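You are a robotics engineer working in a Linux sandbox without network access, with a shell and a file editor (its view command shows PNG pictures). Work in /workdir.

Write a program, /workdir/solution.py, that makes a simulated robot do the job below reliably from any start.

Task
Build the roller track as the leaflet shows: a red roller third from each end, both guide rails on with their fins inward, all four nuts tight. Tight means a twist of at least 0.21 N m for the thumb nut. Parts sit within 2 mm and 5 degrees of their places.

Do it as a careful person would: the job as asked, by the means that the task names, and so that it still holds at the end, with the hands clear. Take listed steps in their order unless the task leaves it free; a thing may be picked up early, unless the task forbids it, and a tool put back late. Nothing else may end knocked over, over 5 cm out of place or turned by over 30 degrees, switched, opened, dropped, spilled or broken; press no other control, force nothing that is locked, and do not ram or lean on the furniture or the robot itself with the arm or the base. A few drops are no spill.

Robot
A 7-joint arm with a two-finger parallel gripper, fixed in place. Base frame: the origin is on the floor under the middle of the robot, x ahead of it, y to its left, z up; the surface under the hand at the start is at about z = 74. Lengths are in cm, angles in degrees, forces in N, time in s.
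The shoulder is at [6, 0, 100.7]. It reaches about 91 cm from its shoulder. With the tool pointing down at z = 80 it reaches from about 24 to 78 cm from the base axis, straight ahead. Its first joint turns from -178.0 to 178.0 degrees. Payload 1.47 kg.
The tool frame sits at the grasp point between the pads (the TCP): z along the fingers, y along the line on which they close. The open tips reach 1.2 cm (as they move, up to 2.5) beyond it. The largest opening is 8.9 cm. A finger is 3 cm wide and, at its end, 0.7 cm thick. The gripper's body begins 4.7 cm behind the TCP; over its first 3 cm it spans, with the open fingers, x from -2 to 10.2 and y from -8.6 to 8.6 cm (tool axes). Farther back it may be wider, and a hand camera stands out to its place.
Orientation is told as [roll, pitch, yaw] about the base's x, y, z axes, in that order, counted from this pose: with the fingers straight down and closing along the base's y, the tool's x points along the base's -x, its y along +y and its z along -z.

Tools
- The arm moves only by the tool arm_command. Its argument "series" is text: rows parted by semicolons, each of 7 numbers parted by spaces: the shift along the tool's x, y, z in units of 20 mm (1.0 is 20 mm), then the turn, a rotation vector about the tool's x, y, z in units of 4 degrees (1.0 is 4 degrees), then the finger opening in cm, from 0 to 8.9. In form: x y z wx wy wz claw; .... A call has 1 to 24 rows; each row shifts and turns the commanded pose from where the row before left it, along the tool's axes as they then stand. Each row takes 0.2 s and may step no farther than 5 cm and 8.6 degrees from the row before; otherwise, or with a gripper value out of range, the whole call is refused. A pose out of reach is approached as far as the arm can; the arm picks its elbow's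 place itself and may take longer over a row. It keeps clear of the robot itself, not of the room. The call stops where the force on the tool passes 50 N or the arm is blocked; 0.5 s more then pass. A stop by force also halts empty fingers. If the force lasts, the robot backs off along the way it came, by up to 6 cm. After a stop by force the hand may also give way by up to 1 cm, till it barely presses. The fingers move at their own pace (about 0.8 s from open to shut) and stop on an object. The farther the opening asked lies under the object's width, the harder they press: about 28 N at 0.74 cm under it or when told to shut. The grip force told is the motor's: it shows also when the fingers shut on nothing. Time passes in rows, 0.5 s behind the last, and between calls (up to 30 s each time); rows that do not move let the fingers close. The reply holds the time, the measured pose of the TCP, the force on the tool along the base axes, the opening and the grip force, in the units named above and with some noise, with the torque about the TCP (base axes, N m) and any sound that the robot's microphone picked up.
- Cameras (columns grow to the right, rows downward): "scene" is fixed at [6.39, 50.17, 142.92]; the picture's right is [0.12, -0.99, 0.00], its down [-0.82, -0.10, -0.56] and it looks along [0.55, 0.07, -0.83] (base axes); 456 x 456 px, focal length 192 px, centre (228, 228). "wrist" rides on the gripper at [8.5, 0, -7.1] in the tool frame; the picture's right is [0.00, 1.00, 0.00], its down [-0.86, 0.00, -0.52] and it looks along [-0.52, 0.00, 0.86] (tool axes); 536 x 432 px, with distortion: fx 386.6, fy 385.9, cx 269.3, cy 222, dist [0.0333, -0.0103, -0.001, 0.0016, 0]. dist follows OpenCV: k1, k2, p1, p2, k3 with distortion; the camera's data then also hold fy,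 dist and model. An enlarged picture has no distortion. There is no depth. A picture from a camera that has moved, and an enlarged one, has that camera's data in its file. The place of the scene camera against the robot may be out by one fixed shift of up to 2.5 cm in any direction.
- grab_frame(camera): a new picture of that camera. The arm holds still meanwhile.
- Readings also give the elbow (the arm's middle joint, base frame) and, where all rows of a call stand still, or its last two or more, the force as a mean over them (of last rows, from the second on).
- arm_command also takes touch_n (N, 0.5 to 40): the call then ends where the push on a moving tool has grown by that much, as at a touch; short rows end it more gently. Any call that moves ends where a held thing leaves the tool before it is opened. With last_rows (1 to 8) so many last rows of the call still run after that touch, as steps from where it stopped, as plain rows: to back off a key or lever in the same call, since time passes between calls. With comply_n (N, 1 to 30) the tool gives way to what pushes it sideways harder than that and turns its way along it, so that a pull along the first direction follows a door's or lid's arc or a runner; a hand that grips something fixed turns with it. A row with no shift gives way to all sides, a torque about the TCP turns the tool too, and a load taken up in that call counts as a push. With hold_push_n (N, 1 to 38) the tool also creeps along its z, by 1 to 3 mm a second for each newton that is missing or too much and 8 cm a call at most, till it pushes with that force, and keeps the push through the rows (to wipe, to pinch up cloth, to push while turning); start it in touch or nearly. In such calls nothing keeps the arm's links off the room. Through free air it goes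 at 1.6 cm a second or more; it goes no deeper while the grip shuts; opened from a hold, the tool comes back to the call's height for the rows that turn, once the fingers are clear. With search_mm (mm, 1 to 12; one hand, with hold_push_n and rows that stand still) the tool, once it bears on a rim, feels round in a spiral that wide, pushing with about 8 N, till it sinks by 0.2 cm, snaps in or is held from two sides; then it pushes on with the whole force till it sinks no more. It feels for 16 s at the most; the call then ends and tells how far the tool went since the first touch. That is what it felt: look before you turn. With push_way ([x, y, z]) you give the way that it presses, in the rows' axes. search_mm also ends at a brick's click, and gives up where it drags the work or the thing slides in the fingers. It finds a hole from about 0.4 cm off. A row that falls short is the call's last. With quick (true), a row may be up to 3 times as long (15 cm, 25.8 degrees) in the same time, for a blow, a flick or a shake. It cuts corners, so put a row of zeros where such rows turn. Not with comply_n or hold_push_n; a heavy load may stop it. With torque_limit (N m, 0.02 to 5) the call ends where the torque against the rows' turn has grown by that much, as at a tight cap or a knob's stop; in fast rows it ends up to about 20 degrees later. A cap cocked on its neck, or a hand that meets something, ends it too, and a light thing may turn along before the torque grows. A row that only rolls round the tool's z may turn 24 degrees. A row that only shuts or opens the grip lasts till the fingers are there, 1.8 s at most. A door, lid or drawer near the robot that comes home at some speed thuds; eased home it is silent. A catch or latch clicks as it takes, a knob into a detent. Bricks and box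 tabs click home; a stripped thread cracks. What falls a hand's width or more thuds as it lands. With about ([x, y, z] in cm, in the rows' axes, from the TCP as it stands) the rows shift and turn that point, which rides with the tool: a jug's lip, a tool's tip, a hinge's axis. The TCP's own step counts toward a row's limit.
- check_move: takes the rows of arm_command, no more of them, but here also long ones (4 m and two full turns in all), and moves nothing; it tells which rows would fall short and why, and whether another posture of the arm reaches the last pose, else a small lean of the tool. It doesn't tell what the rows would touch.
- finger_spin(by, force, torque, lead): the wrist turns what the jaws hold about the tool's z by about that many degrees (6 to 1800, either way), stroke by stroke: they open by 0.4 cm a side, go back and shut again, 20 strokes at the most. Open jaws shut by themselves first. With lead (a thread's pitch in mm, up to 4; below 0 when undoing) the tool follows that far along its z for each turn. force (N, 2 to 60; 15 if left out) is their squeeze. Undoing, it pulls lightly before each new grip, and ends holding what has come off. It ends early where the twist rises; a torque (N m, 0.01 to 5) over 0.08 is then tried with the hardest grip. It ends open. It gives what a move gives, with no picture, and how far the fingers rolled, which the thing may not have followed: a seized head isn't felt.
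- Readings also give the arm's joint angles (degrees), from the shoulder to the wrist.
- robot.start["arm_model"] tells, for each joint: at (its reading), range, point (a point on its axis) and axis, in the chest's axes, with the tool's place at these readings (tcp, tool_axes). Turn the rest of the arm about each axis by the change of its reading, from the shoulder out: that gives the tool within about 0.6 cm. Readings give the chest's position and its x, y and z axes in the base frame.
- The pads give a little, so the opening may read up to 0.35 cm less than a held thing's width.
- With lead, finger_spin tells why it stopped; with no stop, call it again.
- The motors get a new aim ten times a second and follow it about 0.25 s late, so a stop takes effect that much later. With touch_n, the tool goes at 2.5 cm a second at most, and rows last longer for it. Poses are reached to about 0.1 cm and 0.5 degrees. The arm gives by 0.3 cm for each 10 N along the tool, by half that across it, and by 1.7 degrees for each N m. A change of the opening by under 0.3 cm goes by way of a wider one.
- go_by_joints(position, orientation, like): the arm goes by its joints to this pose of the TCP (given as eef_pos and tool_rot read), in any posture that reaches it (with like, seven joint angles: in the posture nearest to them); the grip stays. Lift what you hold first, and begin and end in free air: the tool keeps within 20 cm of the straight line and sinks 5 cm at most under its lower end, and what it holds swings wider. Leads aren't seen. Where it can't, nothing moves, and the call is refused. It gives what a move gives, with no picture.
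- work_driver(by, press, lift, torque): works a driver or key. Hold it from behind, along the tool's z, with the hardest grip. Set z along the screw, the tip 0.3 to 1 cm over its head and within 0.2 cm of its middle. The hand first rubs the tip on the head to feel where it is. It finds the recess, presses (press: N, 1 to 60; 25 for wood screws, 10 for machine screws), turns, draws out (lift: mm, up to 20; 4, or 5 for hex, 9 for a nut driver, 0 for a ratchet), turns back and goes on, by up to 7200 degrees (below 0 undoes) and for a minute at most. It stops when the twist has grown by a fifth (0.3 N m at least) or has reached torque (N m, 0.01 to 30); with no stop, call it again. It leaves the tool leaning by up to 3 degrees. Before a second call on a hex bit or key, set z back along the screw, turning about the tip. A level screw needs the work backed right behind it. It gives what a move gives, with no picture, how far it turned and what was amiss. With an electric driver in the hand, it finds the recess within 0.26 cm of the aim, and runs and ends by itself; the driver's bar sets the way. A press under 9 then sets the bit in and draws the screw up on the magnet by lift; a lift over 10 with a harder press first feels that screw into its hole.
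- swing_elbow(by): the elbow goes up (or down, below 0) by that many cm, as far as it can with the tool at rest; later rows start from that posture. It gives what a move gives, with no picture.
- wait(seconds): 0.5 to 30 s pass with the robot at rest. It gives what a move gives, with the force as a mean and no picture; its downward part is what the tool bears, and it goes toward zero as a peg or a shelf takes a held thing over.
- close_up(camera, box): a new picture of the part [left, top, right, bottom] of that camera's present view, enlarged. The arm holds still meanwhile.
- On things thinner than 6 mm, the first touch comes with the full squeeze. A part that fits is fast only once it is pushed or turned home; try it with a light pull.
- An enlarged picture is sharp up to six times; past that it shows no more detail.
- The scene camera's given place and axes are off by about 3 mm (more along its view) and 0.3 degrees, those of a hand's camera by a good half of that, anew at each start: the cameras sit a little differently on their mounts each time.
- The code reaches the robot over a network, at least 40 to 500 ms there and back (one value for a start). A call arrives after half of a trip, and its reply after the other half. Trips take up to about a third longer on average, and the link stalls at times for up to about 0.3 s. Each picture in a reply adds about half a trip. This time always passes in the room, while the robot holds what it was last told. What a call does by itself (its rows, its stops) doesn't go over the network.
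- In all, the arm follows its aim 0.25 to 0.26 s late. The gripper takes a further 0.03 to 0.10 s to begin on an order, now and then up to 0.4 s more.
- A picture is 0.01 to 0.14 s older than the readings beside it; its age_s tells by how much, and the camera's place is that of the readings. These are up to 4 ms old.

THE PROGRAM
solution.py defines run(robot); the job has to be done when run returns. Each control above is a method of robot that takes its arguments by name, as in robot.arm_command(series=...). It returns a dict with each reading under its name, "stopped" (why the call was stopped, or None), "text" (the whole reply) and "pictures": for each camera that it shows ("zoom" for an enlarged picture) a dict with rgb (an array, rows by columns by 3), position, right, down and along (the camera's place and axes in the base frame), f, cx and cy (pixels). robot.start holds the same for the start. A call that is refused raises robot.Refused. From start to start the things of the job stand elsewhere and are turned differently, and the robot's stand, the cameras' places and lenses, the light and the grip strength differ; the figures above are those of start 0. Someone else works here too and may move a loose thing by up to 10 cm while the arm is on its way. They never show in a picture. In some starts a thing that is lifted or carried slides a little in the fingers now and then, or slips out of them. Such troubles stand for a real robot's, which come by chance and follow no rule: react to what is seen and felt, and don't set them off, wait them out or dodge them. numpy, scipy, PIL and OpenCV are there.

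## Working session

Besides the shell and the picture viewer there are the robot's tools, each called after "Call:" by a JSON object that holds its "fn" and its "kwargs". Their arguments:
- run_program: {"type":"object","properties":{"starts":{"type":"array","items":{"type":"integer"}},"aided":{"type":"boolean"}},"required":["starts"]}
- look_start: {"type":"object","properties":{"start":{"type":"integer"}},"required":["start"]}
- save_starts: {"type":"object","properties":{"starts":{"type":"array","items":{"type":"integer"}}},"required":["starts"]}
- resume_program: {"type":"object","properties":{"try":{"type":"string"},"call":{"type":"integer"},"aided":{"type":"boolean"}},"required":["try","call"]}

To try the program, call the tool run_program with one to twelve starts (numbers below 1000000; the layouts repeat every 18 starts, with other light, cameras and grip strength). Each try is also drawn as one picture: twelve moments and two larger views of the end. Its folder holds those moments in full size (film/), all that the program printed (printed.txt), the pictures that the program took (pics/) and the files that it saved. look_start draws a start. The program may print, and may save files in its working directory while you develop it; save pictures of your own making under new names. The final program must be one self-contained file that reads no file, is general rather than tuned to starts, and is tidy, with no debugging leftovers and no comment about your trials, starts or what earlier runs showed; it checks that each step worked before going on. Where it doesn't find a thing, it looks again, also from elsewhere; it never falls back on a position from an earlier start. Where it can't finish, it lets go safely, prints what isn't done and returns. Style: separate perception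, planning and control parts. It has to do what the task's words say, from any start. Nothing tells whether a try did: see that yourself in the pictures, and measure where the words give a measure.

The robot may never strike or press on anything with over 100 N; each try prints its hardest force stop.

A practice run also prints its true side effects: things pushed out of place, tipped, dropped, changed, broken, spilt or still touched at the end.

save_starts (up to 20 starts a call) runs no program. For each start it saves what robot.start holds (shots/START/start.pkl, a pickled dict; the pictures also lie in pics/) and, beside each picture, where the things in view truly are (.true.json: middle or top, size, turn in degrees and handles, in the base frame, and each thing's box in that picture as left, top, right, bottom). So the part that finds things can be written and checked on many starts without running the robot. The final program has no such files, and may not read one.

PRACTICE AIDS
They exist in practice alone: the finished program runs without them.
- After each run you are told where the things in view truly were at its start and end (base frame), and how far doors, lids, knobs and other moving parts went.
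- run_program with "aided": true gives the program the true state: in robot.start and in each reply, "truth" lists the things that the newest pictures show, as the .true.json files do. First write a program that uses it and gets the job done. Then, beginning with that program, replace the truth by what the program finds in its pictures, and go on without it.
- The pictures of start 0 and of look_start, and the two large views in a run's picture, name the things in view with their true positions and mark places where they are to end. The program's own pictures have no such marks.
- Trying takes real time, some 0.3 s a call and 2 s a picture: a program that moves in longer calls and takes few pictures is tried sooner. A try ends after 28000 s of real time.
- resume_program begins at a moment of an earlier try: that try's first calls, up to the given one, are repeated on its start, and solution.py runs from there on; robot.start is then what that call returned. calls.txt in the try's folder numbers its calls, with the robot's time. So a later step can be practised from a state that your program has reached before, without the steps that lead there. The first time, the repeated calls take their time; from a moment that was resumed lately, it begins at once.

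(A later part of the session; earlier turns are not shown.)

```bash
cd /workdir/dev; ls; wc -l src/*; cat build.sh; cat src/p5_job.py
```

```text
ba0.py
build.sh
c2.npy
common.py
devfoot.py
e1.py
e2.py
e3.py
e4.py
e5.py
ed.py
feat_b.npy
feat_n.npy
frames.pkl
geo.py
lg.sh
lib0.py
m_scene0.png
m_scene1.png
m_wrist0.png
m_wrist1.png
mkres.py
mm.py
mont.py
n_stray.py
o0.txt
o1.txt
o2.txt
ortho0.py
show.sh
src
src_bak1
src_bak2
src_bak3
src_bak4
src_bak5
src_bak6
st0.pkl
st1.pkl
survey
t1.py
t10.py
t11.py
t12.py
t13.py
t14.py
t15.py
t16.py
t17.py
t18.py
t19.py
t2.py
t20.py
t21.py
t22.py
t23.py
t24.py
t25.py
t26.py
t27.py
t28.py
t3.py
t4.py
t5.py
t6.py
t7.py
t8.py
t9.py
t_cal.py
t_dim.py
t_false.py
t_feat.py
t_find.py
t_frame.py
t_hand.py
t_nut.py
t_parts.py
t_plan.py
t_scene.py
t_show.py
t_stat.py
v.png
x_all.py
x_body.py
x_cal.py
x_cfg.py
x_drop.py
x_head.py
x_m.py
x_nut.py
x_q.py
x_res.py
x_start.py
   202 src/p1_base.py
   304 src/p2_percep.py
   633 src/p2b_parts.py
   496 src/p3_plan.py
   128 src/p4_control.py
   468 src/p5_job.py
  2231 total
#!/bin/bash
# build.sh [experiment file] : core + experiment + recorder
cd /workdir/dev
cat src/p*.py $1 devfoot.py > ../solution.py && python3 -m py_compile ../solution.py


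# =============================================================================
# The job
# =============================================================================

ATTEMPTS = 8                       # for each place
TIGHT = 0.21                       # N m
TORQUES = (0.3, 0.3, 0.3, 0.3, 0.26, 0.23)     # asked for, spell by spell; the last ones suit a weak grip


class Job:
    """Fills the places one by one, checking each step by sight or touch."""

    def __init__(self, robot):
        self.arm = Arm(robot)
        self.scene, self.stages = None, []
        self.load = None           # the part in the hand, where it was taken from
        self.held = None           # its pose in the tool's axes
        self.failed = []           # grasps that did not work
        self.troubled = False      # whether something may have fallen onto the frame

    def build(self):
        self.locate_frame()
        self.survey()
        for stage in self.stages:
            for _ in range(3):
                while self.vacancies(stage):
                    self.fill(self.vacancies(stage))
                self.review(stage)
                if not self.vacancies(stage):
                    break
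            else:
                raise Setback("parts do not stay in their places")
        self.review(self.all_places())

    def all_places(self):
        return [place for stage in self.stages for place in stage]

    def vacancies(self, among):
        return [place for place in among if not self.scene.has(place)]

    def unseen(self, kind):
        """Whether fewer loose parts of the kind are known than are needed; one may then lie on another."""
        return len(self.scene.loose(kind)) < sum(place.kind is kind for place in self.vacancies(self.all_places()))

    def fill(self, vacant):
        """Fills the first of these places; a rail goes to the side that it suits."""
        place = vacant[0]
        for attempt in range(ATTEMPTS):
            try:
                REC.note('=====', place.name, attempt)  #DEV
                if attempt:
                    self.take_in(self.look_at(place))
                self.fetch(place)
                if place.kind is RAIL:
                    place = min(vacant, key=lambda side: mismatch(self.load, side))
                if place.kind is NUT:
                    self.seat_nut(place)
                else:
                    self.seat(place)
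                self.confirm(place)
                return
            except Setback as setback:
                print(f"{place.name}: {setback}")
                REC.note('SETBACK', str(setback))  #DEV
                self.troubled = True
                self.clear_hand()
        raise Setback(f"gave up on the {place.name}")

    # ---- Moving and looking

    def go(self, goal, opening):
        """Tells whether the empty hand got to the goal."""
        return self.arm.move(*route(self.arm.aim, goal, self.arm.gap, self.scene), opening=opening, rest=2)

    def travel(self, goal, opening):
        if not self.go(goal, opening):
            raise Setback("the hand did not get where it was sent")

    def raise_elbow(self):
        """Brings the elbow back up if it has wandered to one side, or the forearm back if it has rolled over."""
        if abs(self.arm.joints[2]) > 40 or abs(self.arm.joints[4]) > 100:
            above = overview(self.scene.frame, self.arm.mount)
            self.arm.move(*route(self.arm.aim, above, self.arm.gap, self.scene))
            self.arm.swing(above)

    def look(self, goal=None):
        if goal is not None:
            self.travel(goal, OPEN)
        view = self.arm.look()
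        view.screens = self.scene.screens()
        return view

    def look_at(self, thing):
        kind = thing.kind
        return self.look(viewpoint(apply(thing.pose, kind.centre), kind.viewing_distance, self.arm.mount, self.scene))

    def take_in(self, view):
        """Updates the scene with what the view shows of the parts that are still needed."""
        self.scene.update(view, dict.fromkeys(place.kind for place in self.vacancies(self.all_places())))

    def locate_frame(self):
        """Sweeps the bench till the frame is in view, then measures it and the camera's mount from several sides."""
        arm, start = self.arm, bearing(self.arm.tool[:3, 3])
        for azimuth in sorted(range(-90, 121, 30), key=lambda azimuth: abs(azimuth - start)):
            arm.swing(survey_pose(azimuth))
            arm.wait()
            frame = find_frame(arm.look())
            if frame is None:
                continue
            self.scene, views = Scene(frame), []
            for tool in frame_viewpoints(frame, arm.mount):
                self.go(tool, OPEN)
                views.append(arm.look())
            frame, correction, fit = measure_frame(views, frame)
            REC.note('frame', frame[:3, 3], heading(frame[:, 0]), correction[:3, 3], rotation_vector(correction[:3, :3]), fit.support)  #DEV
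            if fit.support > 0.82:
                self.scene, self.stages, arm.correction = Scene(frame), places(frame), correction
                _pk.dump((frame, correction), open('cal.pkl', 'wb'))  #DEV
                return
        raise Setback("the frame is not to be seen")

    def survey(self):
        frame = self.scene.frame
        views = [self.look(tool) for tool in lookouts(frame)[:3]]
        self.scene.tint, self.scene.leaflet = bench_tint(views, frame), find_leaflet(views, frame)
        if self.scene.leaflet is None and self.go(survey_pose(bearing(frame[:3, 3]), lean=50), OPEN):
            self.scene.leaflet = find_leaflet([self.look()] + views, frame)
        for view in views:
            view.screens = self.scene.screens()
            self.take_in(view)
        REC.note('leaflet', None if self.scene.leaflet is None else self.scene.leaflet[:3, 3], [(p.kind.name, p.pose[:3, 3].round(1).tolist(), round(float(p.sureness), 2)) for p in self.scene.parts])  #DEV

    def review(self, among):
        """Looks these places over, and counts as vacant those whose part is not seen there."""
        view = self.look(overview(self.scene.frame, self.arm.mount))
        for place in among:
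            if not self.in_place(place, view):
                self.scene.vacate(place)

    def in_place(self, place, view):
        """Whether the view, or failing that a second one with it, shows the part in place; a rail takes two."""
        if place.kind is not RAIL and seen_in_place(place, [view]):
            return True
        return seen_in_place(place, [view, self.look_at(place)])

    def find(self, place):
        """A loose part for the place, with a fresh close view of it."""
        elsewhere = iter(lookouts(self.scene.frame) + [overview(self.scene.frame, self.arm.mount)])
        for _ in range(40):
            hint = choose_part(place, self.scene, self.failed)
            if hint is None:
                lookout = next(elsewhere, None)
                if lookout is None:
                    break
                if self.go(lookout, OPEN):
                    self.take_in(self.look())
                continue
            self.scene.forget(hint)
            view, known = self.look_at(hint), list(self.scene.parts)
            self.take_in(view)
            fresh = [part for part in self.scene.loose(place.kind) if not any(part is old for old in known)]
            REC.note('hint', hint.pose[:3, 3], float(hint.sureness), [(p.pose[:3, 3].round(1).tolist(), round(float(p.sureness), 2)) for p in fresh])  #DEV
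            part = min(fresh, key=lambda part: spacing(part.pose, hint.pose), default=None)
            if part is not None and spacing(part.pose, hint.pose) < 1.5:
                if part.sureness > 0.55:
                    return part, view
                self.scene.forget(part)
        raise Setback(f"no loose {place.kind.name} is to be seen")

    def find_fallen(self, kind):
        """A roller that lies on the frame since a setback, if there is one, and a view of it."""
        if not (self.troubled and kind in ROLLERS):
            return None, None
        views = [self.look() for tool in inspection_viewpoints(self.scene.frame, self.arm.mount) if self.go(tool, OPEN)]
        part = fallen_roller(kind, views, self.scene) if len(views) > 2 else None
        self.troubled = part is not None
        if part is None:
            return None, None
        for other in self.scene.loose(kind):
            if self.scene.over_frame(other.pose[:3, 3]):
                self.scene.forget(other)
        return part, views[0]

    def measure(self, part, view):
        """The part as further views show it, from more sides if it lies oddly; None if it is no longer there."""
        grasp, views = self.plan_grasp(part, view), [view]
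        if grasp is not None:
            views.append(self.look(hover(grasp.tool, self.scene)))
        placement, plain = refit(part, views, self.scene.bench)
        if not plain:
            views += [self.look(tool) for tool in side_viewpoints(part, self.arm.mount, self.scene)]
            placement, _ = refit(part, views, self.scene.bench, [placement])
        part = self.scene.replace(part, placement)
        if still_there(part, views[-1]):
            return part
        REC.note('moved')  #DEV
        self.scene.forget(part)
        self.take_in(views[-1])
        return None

    # ---- Taking hold

    def fetch(self, place):
        """Ends with a part for the place in the hand, or with a nut that already sits on the place's stud."""
        for _ in range(7):
            self.raise_elbow()
            part, view = self.find_fallen(place.kind)
            if part is None:
                part, view = self.find(place)
                part = self.measure(part, view)
            if part is None:
                continue
            if on_stud(part, place):
                return self.scene.forget(part)
            grasp = self.plan_grasp(part, view)
            if grasp is None:
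                self.drag(part, view)
            elif grasp.release is None:
                return self.pick(part, grasp)
            elif part.kind is NUT:
                self.reposition(part, grasp, view)
            else:
                self.right_rail(part, grasp)
        raise Setback("could not get hold of the part")

    def bench_round(self, part, view):
        return free_bench(view, part, self.scene) if part.kind.underside(part.pose) < self.scene.bench + 0.3 else None

    def plan_grasp(self, part, view):
        return choose_grasp(part, self.scene, self.scene.obstacles(but=part), self.bench_round(part, view), self.failed)

    def pick(self, part, grasp):
        arm = self.arm
        REC.note('grasp', grasp.tool[:3, 3], 'tw', twist(grasp.tool), 'lean', lean_of(grasp.tool), grasp.opening, grasp.cost, grasp.release)  #DEV
        self.failed.append(grasp.tool)
        self.travel(hover(grasp.tool, self.scene), grasp.opening)
        arm.settle(raised(grasp.tool, 2.0), tolerance=0.07 if part.kind is NUT else 0.12)
        touched = arm.lower(arm.tool[2, 3] - grasp.tool[2, 3], 4, step=0.4)
        if touched and arm.tool[2, 3] - grasp.tool[2, 3] > part.kind.shortfall:
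            if part.kind is RAIL and (self.unseen(RAIL) or troubles(part, self.failed) > 1):
                arm.slide(brushing_shift(part, self.failed), 6)
            raise Setback("the fingers met something on the way down")
        arm.grip(0)
        if not arm.holds(part.kind):
            raise Setback("the fingers did not close on the part")
        self.scene.forget(part)
        self.held = squared_up(part.kind, inverse(arm.tool) @ part.pose)
        self.load = part._replace(pose=arm.tool @ self.held)
        self.failed.pop()

    def check_load(self):
        """Notes where to look for the load if it is no longer between the fingers."""
        if self.load is not None and not self.arm.holds(self.load.kind):
            kind, last = self.load.kind, self.arm.tool @ self.held
            self.load = None
            spot = np.r_[apply(last, kind.centre)[:2], self.scene.bench]
            self.scene.parts.append(Part(kind, kind.resting(spot, turn("z", heading(last[:3, 0]))), 1.0))
            raise Setback("the part slipped out of the fingers")

    def drag(self, part, view):
        """Slides a part that lies too close to something out into the open."""
        arm, drag = self.arm, choose_drag(part, self.scene, self.failed, self.bench_round(part, view))
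        self.failed.append(part.pose if drag is None else drag.tool)
        if drag is None:
            raise Setback("there is no room for the fingers")
        REC.note('drag', drag.tool[:3, 3], drag.shift)  #DEV
        self.travel(hover(drag.tool, self.scene), 0)
        arm.settle(raised(drag.tool, 2.0), tolerance=0.1)
        if arm.lower(2.4, 3, step=0.2) and arm.tool[2, 3] - drag.tool[2, 3] < 0.3:
            arm.slide(drag.shift, 6)
            self.scene.replace(part, shifted(part.pose, drag.shift))
        arm.move(hover(arm.aim, self.scene), step=1.5)

    def reposition(self, part, grasp, view):
        """Puts a nut that is far away or not upright down again, nearer or turned towards upright."""
        views = chain([view], (self.look(tool) for tool in margin_viewpoints(self.scene.frame, self.arm.mount)))
        for view in views:
            placement = choose_resting_place(part, grasp, self.scene, free_bench(view, part, self.scene))
            if placement is not None:
                self.pick(part, grasp)
                return self.put_down(placement @ inverse(part.pose) @ grasp.tool @ self.held)
        self.failed.append(grasp.tool)
        raise Setback("there is no free spot for the nut")

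    def right_rail(self, part, grasp):
        """Stands a rail that has fallen over on the rollers, and tips it onto its plate."""
        choice = choose_righting_place(part, grasp, self.scene)
        if choice is None:
            self.failed.append(grasp.tool)
            raise Setback("there is no room to turn the rail over")
        placement, way = choice
        self.scene.forget(part)
        self.pick(part._replace(kind=FALLEN_RAIL), grasp)
        self.put_down(placement, 2.5 * way)
        self.scene.parts.append(Part(RAIL, pose(placement[:3, 3], turn("z", heading(placement[:3, 0]))), 1.0))

    # ---- Putting down

    def carry(self, goal):
        """Takes the load to above the tool pose `goal`."""
        arm = self.arm
        path = carrying_route(arm.aim, goal, self.load.kind, self.held, self.scene)
        REC.hook(self, path)  #DEV
        arrived = arm.move(*path, step=2.1, rest=2)
        self.check_load()
        if not arrived:
            raise Setback("the part did not get where it was sent")

    def approach(self, place, height, points, tolerance):
        """Brings the load that high over the place, by where the camera shows it in the fingers."""
        arm = self.arm
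        self.carry(placing_pose(place, self.held, arm.tool))
        held = fit_held(place.kind, arm.look(), self.held)
        if held is None:
            arm.wait()
            self.check_load()
            raise Setback("the part is not where it should be in the fingers")
        self.held = held
        goal = raised(placing_pose(place, held, arm.tool), height)
        if spacing(goal, arm.aim) > 0.5:
            self.carry(goal)
        arm.settle(goal, apply(held, points), tolerance)
        self.check_load()
        REC.note('miss', apply(inverse(place.pose), apply(arm.tool @ held, points)))  #DEV

    def height_over(self, place):
        return (self.arm.tool @ self.held)[2, 3] - place.pose[2, 3]

    def let_go(self, retreat=None):
        arm = self.arm
        arm.grip(self.load.kind.width + 2 * self.load.kind.leeway)
        self.load = None
        if retreat is not None:
            arm.move(shifted(arm.aim, retreat), step=0.4, touch_n=8)
        arm.move(hover(arm.aim, self.scene), step=1.5)

    def put_down(self, placement, retreat=None):
        """Leaves the load lying loose at that pose; the open fingers may first retreat by a shift."""
        arm, tool = self.arm, placement @ inverse(self.held)
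        self.carry(tool)
        arm.settle(raised(tool, 1.2), tolerance=0.15)
        arm.lower(1.7, 3)
        self.check_load()
        self.scene.parts.append(self.load._replace(pose=placement))
        self.let_go(retreat)

    def press_home(self, place, slack):
        """Lowers the load, a little harder each time that it catches on an edge; tells whether it went home."""
        for push in (4, 7, 7):
            self.arm.lower(self.height_over(place) + 0.3, push)
            self.check_load()
            REC.note('height', self.height_over(place), apply(inverse(place.pose), apply(self.arm.tool @ self.held, place.kind.ends))[[0, -1]])  #DEV
            if self.height_over(place) < slack:
                return True
        return False

    def seat(self, place):
        """Puts a roller into its slots, or a rail over its studs."""
        if place.kind is RAIL:
            height, points, tolerance, slack = 1.9, box((-STUD_X, STUD_X), (0,), (0,)), 0.07, 0.45
        else:
            height, points, tolerance, slack = 1.4, place.kind.ends, 0.08, 0.35
        for _ in range(3):
            self.approach(place, height, points, tolerance)
            if self.press_home(place, slack):
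                return self.let_go()
        raise Setback("the part does not go home")

    def seat_nut(self, place):
        """Sets the nut on its stud, unless it is there already, and screws it down."""
        arm = self.arm
        if self.load is None:
            tool = at_tip(apply(place.pose, (0, 0, ON_STUD + FLOOR_GAP)), hand_rotation(bearing(place.pose[:3, 3])))
            self.travel(hover(tool, self.scene), NUT.width + 1.4)
            arm.settle(raised(tool, 2.0), tolerance=0.07)
            if arm.lower(2.0, 3, step=0.3):
                raise Setback("the fingers met something on the way down")
        else:
            self.start_nut(place)
        self.tighten(place)

    def start_nut(self, place):
        """Lowers the nut till the stud's tip is in its hole, and leaves the hand in line with the stud."""
        def entered():
            return abs(self.height_over(place) - ON_STUD) < 0.09

        arm = self.arm
        for _ in range(3):
            self.approach(place, 1.3, [(0, 0, 0)], 0.05)
            touched = arm.lower(self.height_over(place) - 0.2, 3, step=0.1)
            self.check_load()
            REC.note('height', self.height_over(place), apply(inverse(place.pose), (arm.tool @ self.held)[:3, 3]))  #DEV
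            if touched and (entered() or arm.feel_in() or entered()):
                self.check_load()
                REC.note('height', self.height_over(place), apply(inverse(place.pose), (arm.tool @ self.held)[:3, 3]))  #DEV
                if self.height_over(place) > 0.35 and spacing(arm.tool @ self.held, place.pose) < 0.55:
                    break
        else:
            raise Setback("the nut does not go onto its stud")
        self.load = None
        if spacing(arm.tool, place.pose) > 0.25:
            arm.grip(NUT.width + 1.2)
            self.centre_on(place)

    def centre_on(self, place):
        tool = self.arm.tool
        self.arm.move(pose((*place.pose[:2, 3], tool[2, 3]), hand_rotation(heading(tool[:3, 0]))))

    def tighten(self, place):
        """Turns the nut till the twist rises, then feels whether it is down on the rail."""
        arm, borne = self.arm, 0
        for torque in TORQUES:
            reached = arm.screw(torque)
            borne = max(borne, reached)
            if borne >= TIGHT + 0.02 or (arm.stopped and not reached):
                break
            self.centre_on(place)
        if borne < TIGHT:
            raise Setback(f"the nut did not get tight: {arm.stopped or 'it goes on turning'}")
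        top = at_tip(apply(place.pose, (0, 0, NUT_HEIGHT)), hand_rotation(heading(arm.tool[:3, 0])))
        arm.move(raised(top, 1.5), step=1.0)
        arm.grip(0)
        touched = arm.lower(2.0, 3)
        excess = arm.tool[2, 3] - top[2, 3]
        REC.note('nut top', excess, touched)  #DEV
        arm.move(hover(arm.aim, self.scene), step=1.5)
        if not touched or excess > 0.25:
            raise Setback("the nut is not down on the rail")

    def confirm(self, place):
        self.arm.grip(OPEN)
        if not self.in_place(place, self.look()):
            raise Setback("the part is not seen in its place")
        self.scene.filled.append(place)

    def clear_hand(self):
        """Puts back what the hand holds, and lifts the hand clear of the work."""
        arm = self.arm
        if self.load is not None:
            try:
                self.put_down(self.load.pose)
            except Setback as setback:
                print(f"{setback} while it was being put back")
        if self.load is not None:
            arm.lower(arm.tool[2, 3] - self.scene.bench, 3, step=0.4)
            self.let_go()
        if self.scene is not None and arm.tool[2, 3] < self.scene.bench + SAFE_HEIGHT - 0.5:
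            if arm.opening == 0:
                arm.grip(min(OPEN, arm.gap + 0.6))
            arm.move(hover(arm.aim, self.scene), step=1.5)

    def report(self):
        if not self.stages:
            return "Not done: nothing has been built."
        left = [place.name for place in self.vacancies(self.all_places())]
        return f"Not done: {', '.join(left)}." if left else "The roller track is built."


def run(robot):
    job = Job(robot)
    for step in (job.build, job.clear_hand):
        try:
            step()
        except Setback as setback:
            print(f"Stopped: {setback}")
    print(job.report())
```

```bash
cd /workdir/dev; cat src/p4_control.py; cat x_start.py
```

```text
# =============================================================================
# Control
# =============================================================================

SPELL = 1800                       # degrees of turning asked for in one call


class Setback(Exception):
    """A step did not work out; another attempt may."""


class Arm:
    """Moves the hand between poses in the base frame and takes pictures."""

    def __init__(self, robot):
        self.robot = robot
        self.opening = OPEN
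        self.correction = np.eye(4)
        self._read(robot.start)
        self.aim = self.tool.copy()
        self.mount = inverse(self.tool) @ camera_pose(robot.start["pictures"]["wrist"])

    def _call(self, name, **arguments):
        try:
            return getattr(self.robot, name)(**arguments)
        except self.robot.Refused as refusal:
            raise Setback(f"the robot refused a move: {refusal}") from None

    def _read(self, reply):
        self.tool = pose(reply["eef_pos"], turn("xyz", reply["tool_rot"]) @ HAND_DOWN)
        self.gap, self.joints = reply["finger_gap"], reply["joint angles"]
        self.stopped = reply["stopped"]

    def _track(self, reply, aim):
        """Keeps the commanded pose, which the robot does not report, in step with the readings."""
        self._read(reply)
        miss = inverse(aim) @ self.tool
        arrived = not self.stopped and np.linalg.norm(miss[:3, 3]) < 0.8 \
            and np.linalg.norm(rotation_vector(miss[:3, :3])) < 2.0
        self.aim = aim if arrived else self.tool.copy()
        return arrived

    def _rows(self, start, goal, step):
        """Rows along the straight line, each with the pose that it leads to."""
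        shift = goal[:3, 3] - start[:3, 3]
        spin = rotation_vector(start[:3, :3].T @ goal[:3, :3])
        count = int(np.ceil(max(np.linalg.norm(shift) / step, np.linalg.norm(spin) / 8.0, 1e-6)))
        rows, here = [], start
        for _ in range(count):
            move = np.r_[here[:3, :3].T @ shift, spin] / count
            here = here @ small_pose(move)
            rows.append((np.r_[move[:3] / 2, move[3:] / 4, self.opening], here))
        return rows

    def move(self, *goals, opening=None, step=4.0, rest=0, **options):
        """Goes straight from goal to goal, then rests for so many rows; tells whether it got there."""
        if opening is not None:
            self.opening = opening
        rows, here = [], self.aim
        for goal in goals:
            rows += self._rows(here, goal, step)
            here = goal
        rows += self._rows(here, here, step) * rest
        for first in range(0, len(rows), 24):
            batch = rows[first:first + 24]
            series = "; ".join(" ".join(f"{number:.5f}" for number in row) for row, _ in batch)
            if not self._track(self._call("arm_command", series=series, **options), batch[-1][1]):
                return False
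        return True

    def settle(self, goal, points=((0, 0, 0),), tolerance=0.05):
        """Goes to the goal and corrects the aim till these points of the tool are level with their places."""
        arrived = self.move(goal, step=2.0, rest=1, touch_n=10)
        for attempt in range(8):
            misses = apply(goal, points) - apply(self.tool, points)
            if not arrived or np.linalg.norm(misses[:, :2], axis=1).max() < tolerance * (1 + attempt / 8):
                break
            spin = rotation_vector(self.tool[:3, :3].T @ goal[:3, :3])
            arrived = self.move(shifted(self.aim, 0.6 * (goal[:3, 3] - self.tool[:3, 3]))
                                @ small_pose(np.r_[0, 0, 0, 0.6 * spin * (np.abs(spin) > 0.12)]), rest=1)
        return arrived

    def lower(self, depth, push, step=0.15):
        """Goes down by that much, or till it pushes that hard; tells whether it touched."""
        return not self.move(raised(self.aim, -depth), step=step, touch_n=push)

    def slide(self, shift, push):
        """Moves along a surface while pressing on it."""
        self.move(shifted(self.aim, shift), step=0.25, hold_push_n=push)
        self.aim = self.tool.copy()

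    def feel_in(self):
        """Feels round for the hole, pressing down; tells whether the load sank into it."""
        self.move(self.aim, rest=1, hold_push_n=8, search_mm=5)
        self.aim = self.tool.copy()
        return "sank" in (self.stopped or "")

    def grip(self, opening):
        self.move(self.aim, opening=opening)

    def wait(self, seconds=0.5):
        self._read(self._call("wait", seconds=seconds))

    def holds(self, kind):
        return self.opening == 0 and abs(self.gap - kind.width) < 0.3

    def screw(self, torque):
        """Turns what is between the fingers for a spell; tells the twist at which that ended early, or else 0."""
        self._read(self._call("finger_spin", by=SPELL, torque=torque, lead=THREAD_PITCH_MM))
        self.aim, self.opening = self.tool.copy(), max(self.gap, 2 * NUT_RADIUS + 0.8)
        slipped = re.search(r"(\d+\.\d+) N m", self.stopped or "")
        return float(slipped[1]) if slipped else torque * ("torque asked" in (self.stopped or ""))

    def swing(self, goal):
        """Goes to the goal by the joints, with the elbow up."""
        angles = Rotation.from_matrix(goal[:3, :3] @ HAND_DOWN).as_euler("xyz", degrees=True)
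        posture = upright_posture(bearing(goal[:3, 3]))
        try:
            reply = self._call("go_by_joints", position=goal[:3, 3].tolist(), orientation=angles.tolist(), like=posture)
        except Setback:
            return self.move(goal)
        return self._track(reply, goal)

    def look(self):
        picture = self._call("grab_frame", camera="wrist")["pictures"]["wrist"]
        return View(picture, camera_pose(picture) @ self.correction, self.tool, self.gap)


def _turned(self, degrees, **options):
    arm = self.arm
    nut, n = arm.aim @ self.held, int(np.ceil(abs(degrees) / 7.9))
    arm.move(*(swung(nut, degrees * (k + 1) / n) @ inverse(self.held) for k in range(n)), **options)
    if options: arm.aim = arm.tool.copy()

def _rel(self, place):
    return apply(inverse(place.pose), (self.arm.tool @ self.held)[:3, 3]).round(2).tolist()

def _build(self):
    self.locate_frame(); self.survey()
    arm = self.arm
    rng = np.random.default_rng(int(abs(self.scene.frame[0, 3]) * 1000))
    place = self.stages[-1][3]
    self.fetch(place)
    plan = [(0, 60, 'c'), (0, 120, 'c'), (0, 120, 'p'), (0, 0, 'p')] + [(o, 130, m) for o in (0.08, 0.13, 0.18, 0.25) for m in 'cpcp']
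    for size, angle, mode in plan:
        a = rng.uniform(0, 360)
        try:
            self.approach(place._replace(pose=shifted(place.pose, turn('z', a) @ (size, 0, 0))), 1.3, [(0, 0, 0)], 0.05)
        except Setback as s:
            print('setback', s); self.clear_hand(); self.fetch(place); continue
        x0 = self.held[0, 3]
        arm.lower(self.height_over(place) - 0.2, 3, step=0.1)
        r0 = _rel(self, place)
        if angle:
            _turned(self, -angle, hold_push_n=3, **({'comply_n': 2} if mode == 'c' else {}))
        r1, F1, st = _rel(self, place), REC.last['force'], arm.stopped
        fast = not arm.move(raised(arm.aim, 0.7), step=0.1, touch_n=6)
        r2, F2 = _rel(self, place), REC.last['force']
        print(size, angle, mode, 'x0 %.2f' % x0, r0, '->', r1, F1, st or '', 'FAST' if fast else 'loose', r2, F2, 'gap', arm.gap)
        for _ in range(3):
            if not fast: break
            _turned(self, 130)
            fast = not arm.move(raised(arm.aim, 0.7), step=0.1, touch_n=6)
            print('     undone', 'FAST' if fast else 'loose', _rel(self, place), round(twist(arm.tool)))
            if fast and twist(arm.tool) > 40:
                arm.grip(3.8); _turned(self, -130); arm.grip(0)
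        if not arm.holds(NUT):
            print('lost'); self.load = None; self.clear_hand(); self.fetch(place)
Job.build = _build
```

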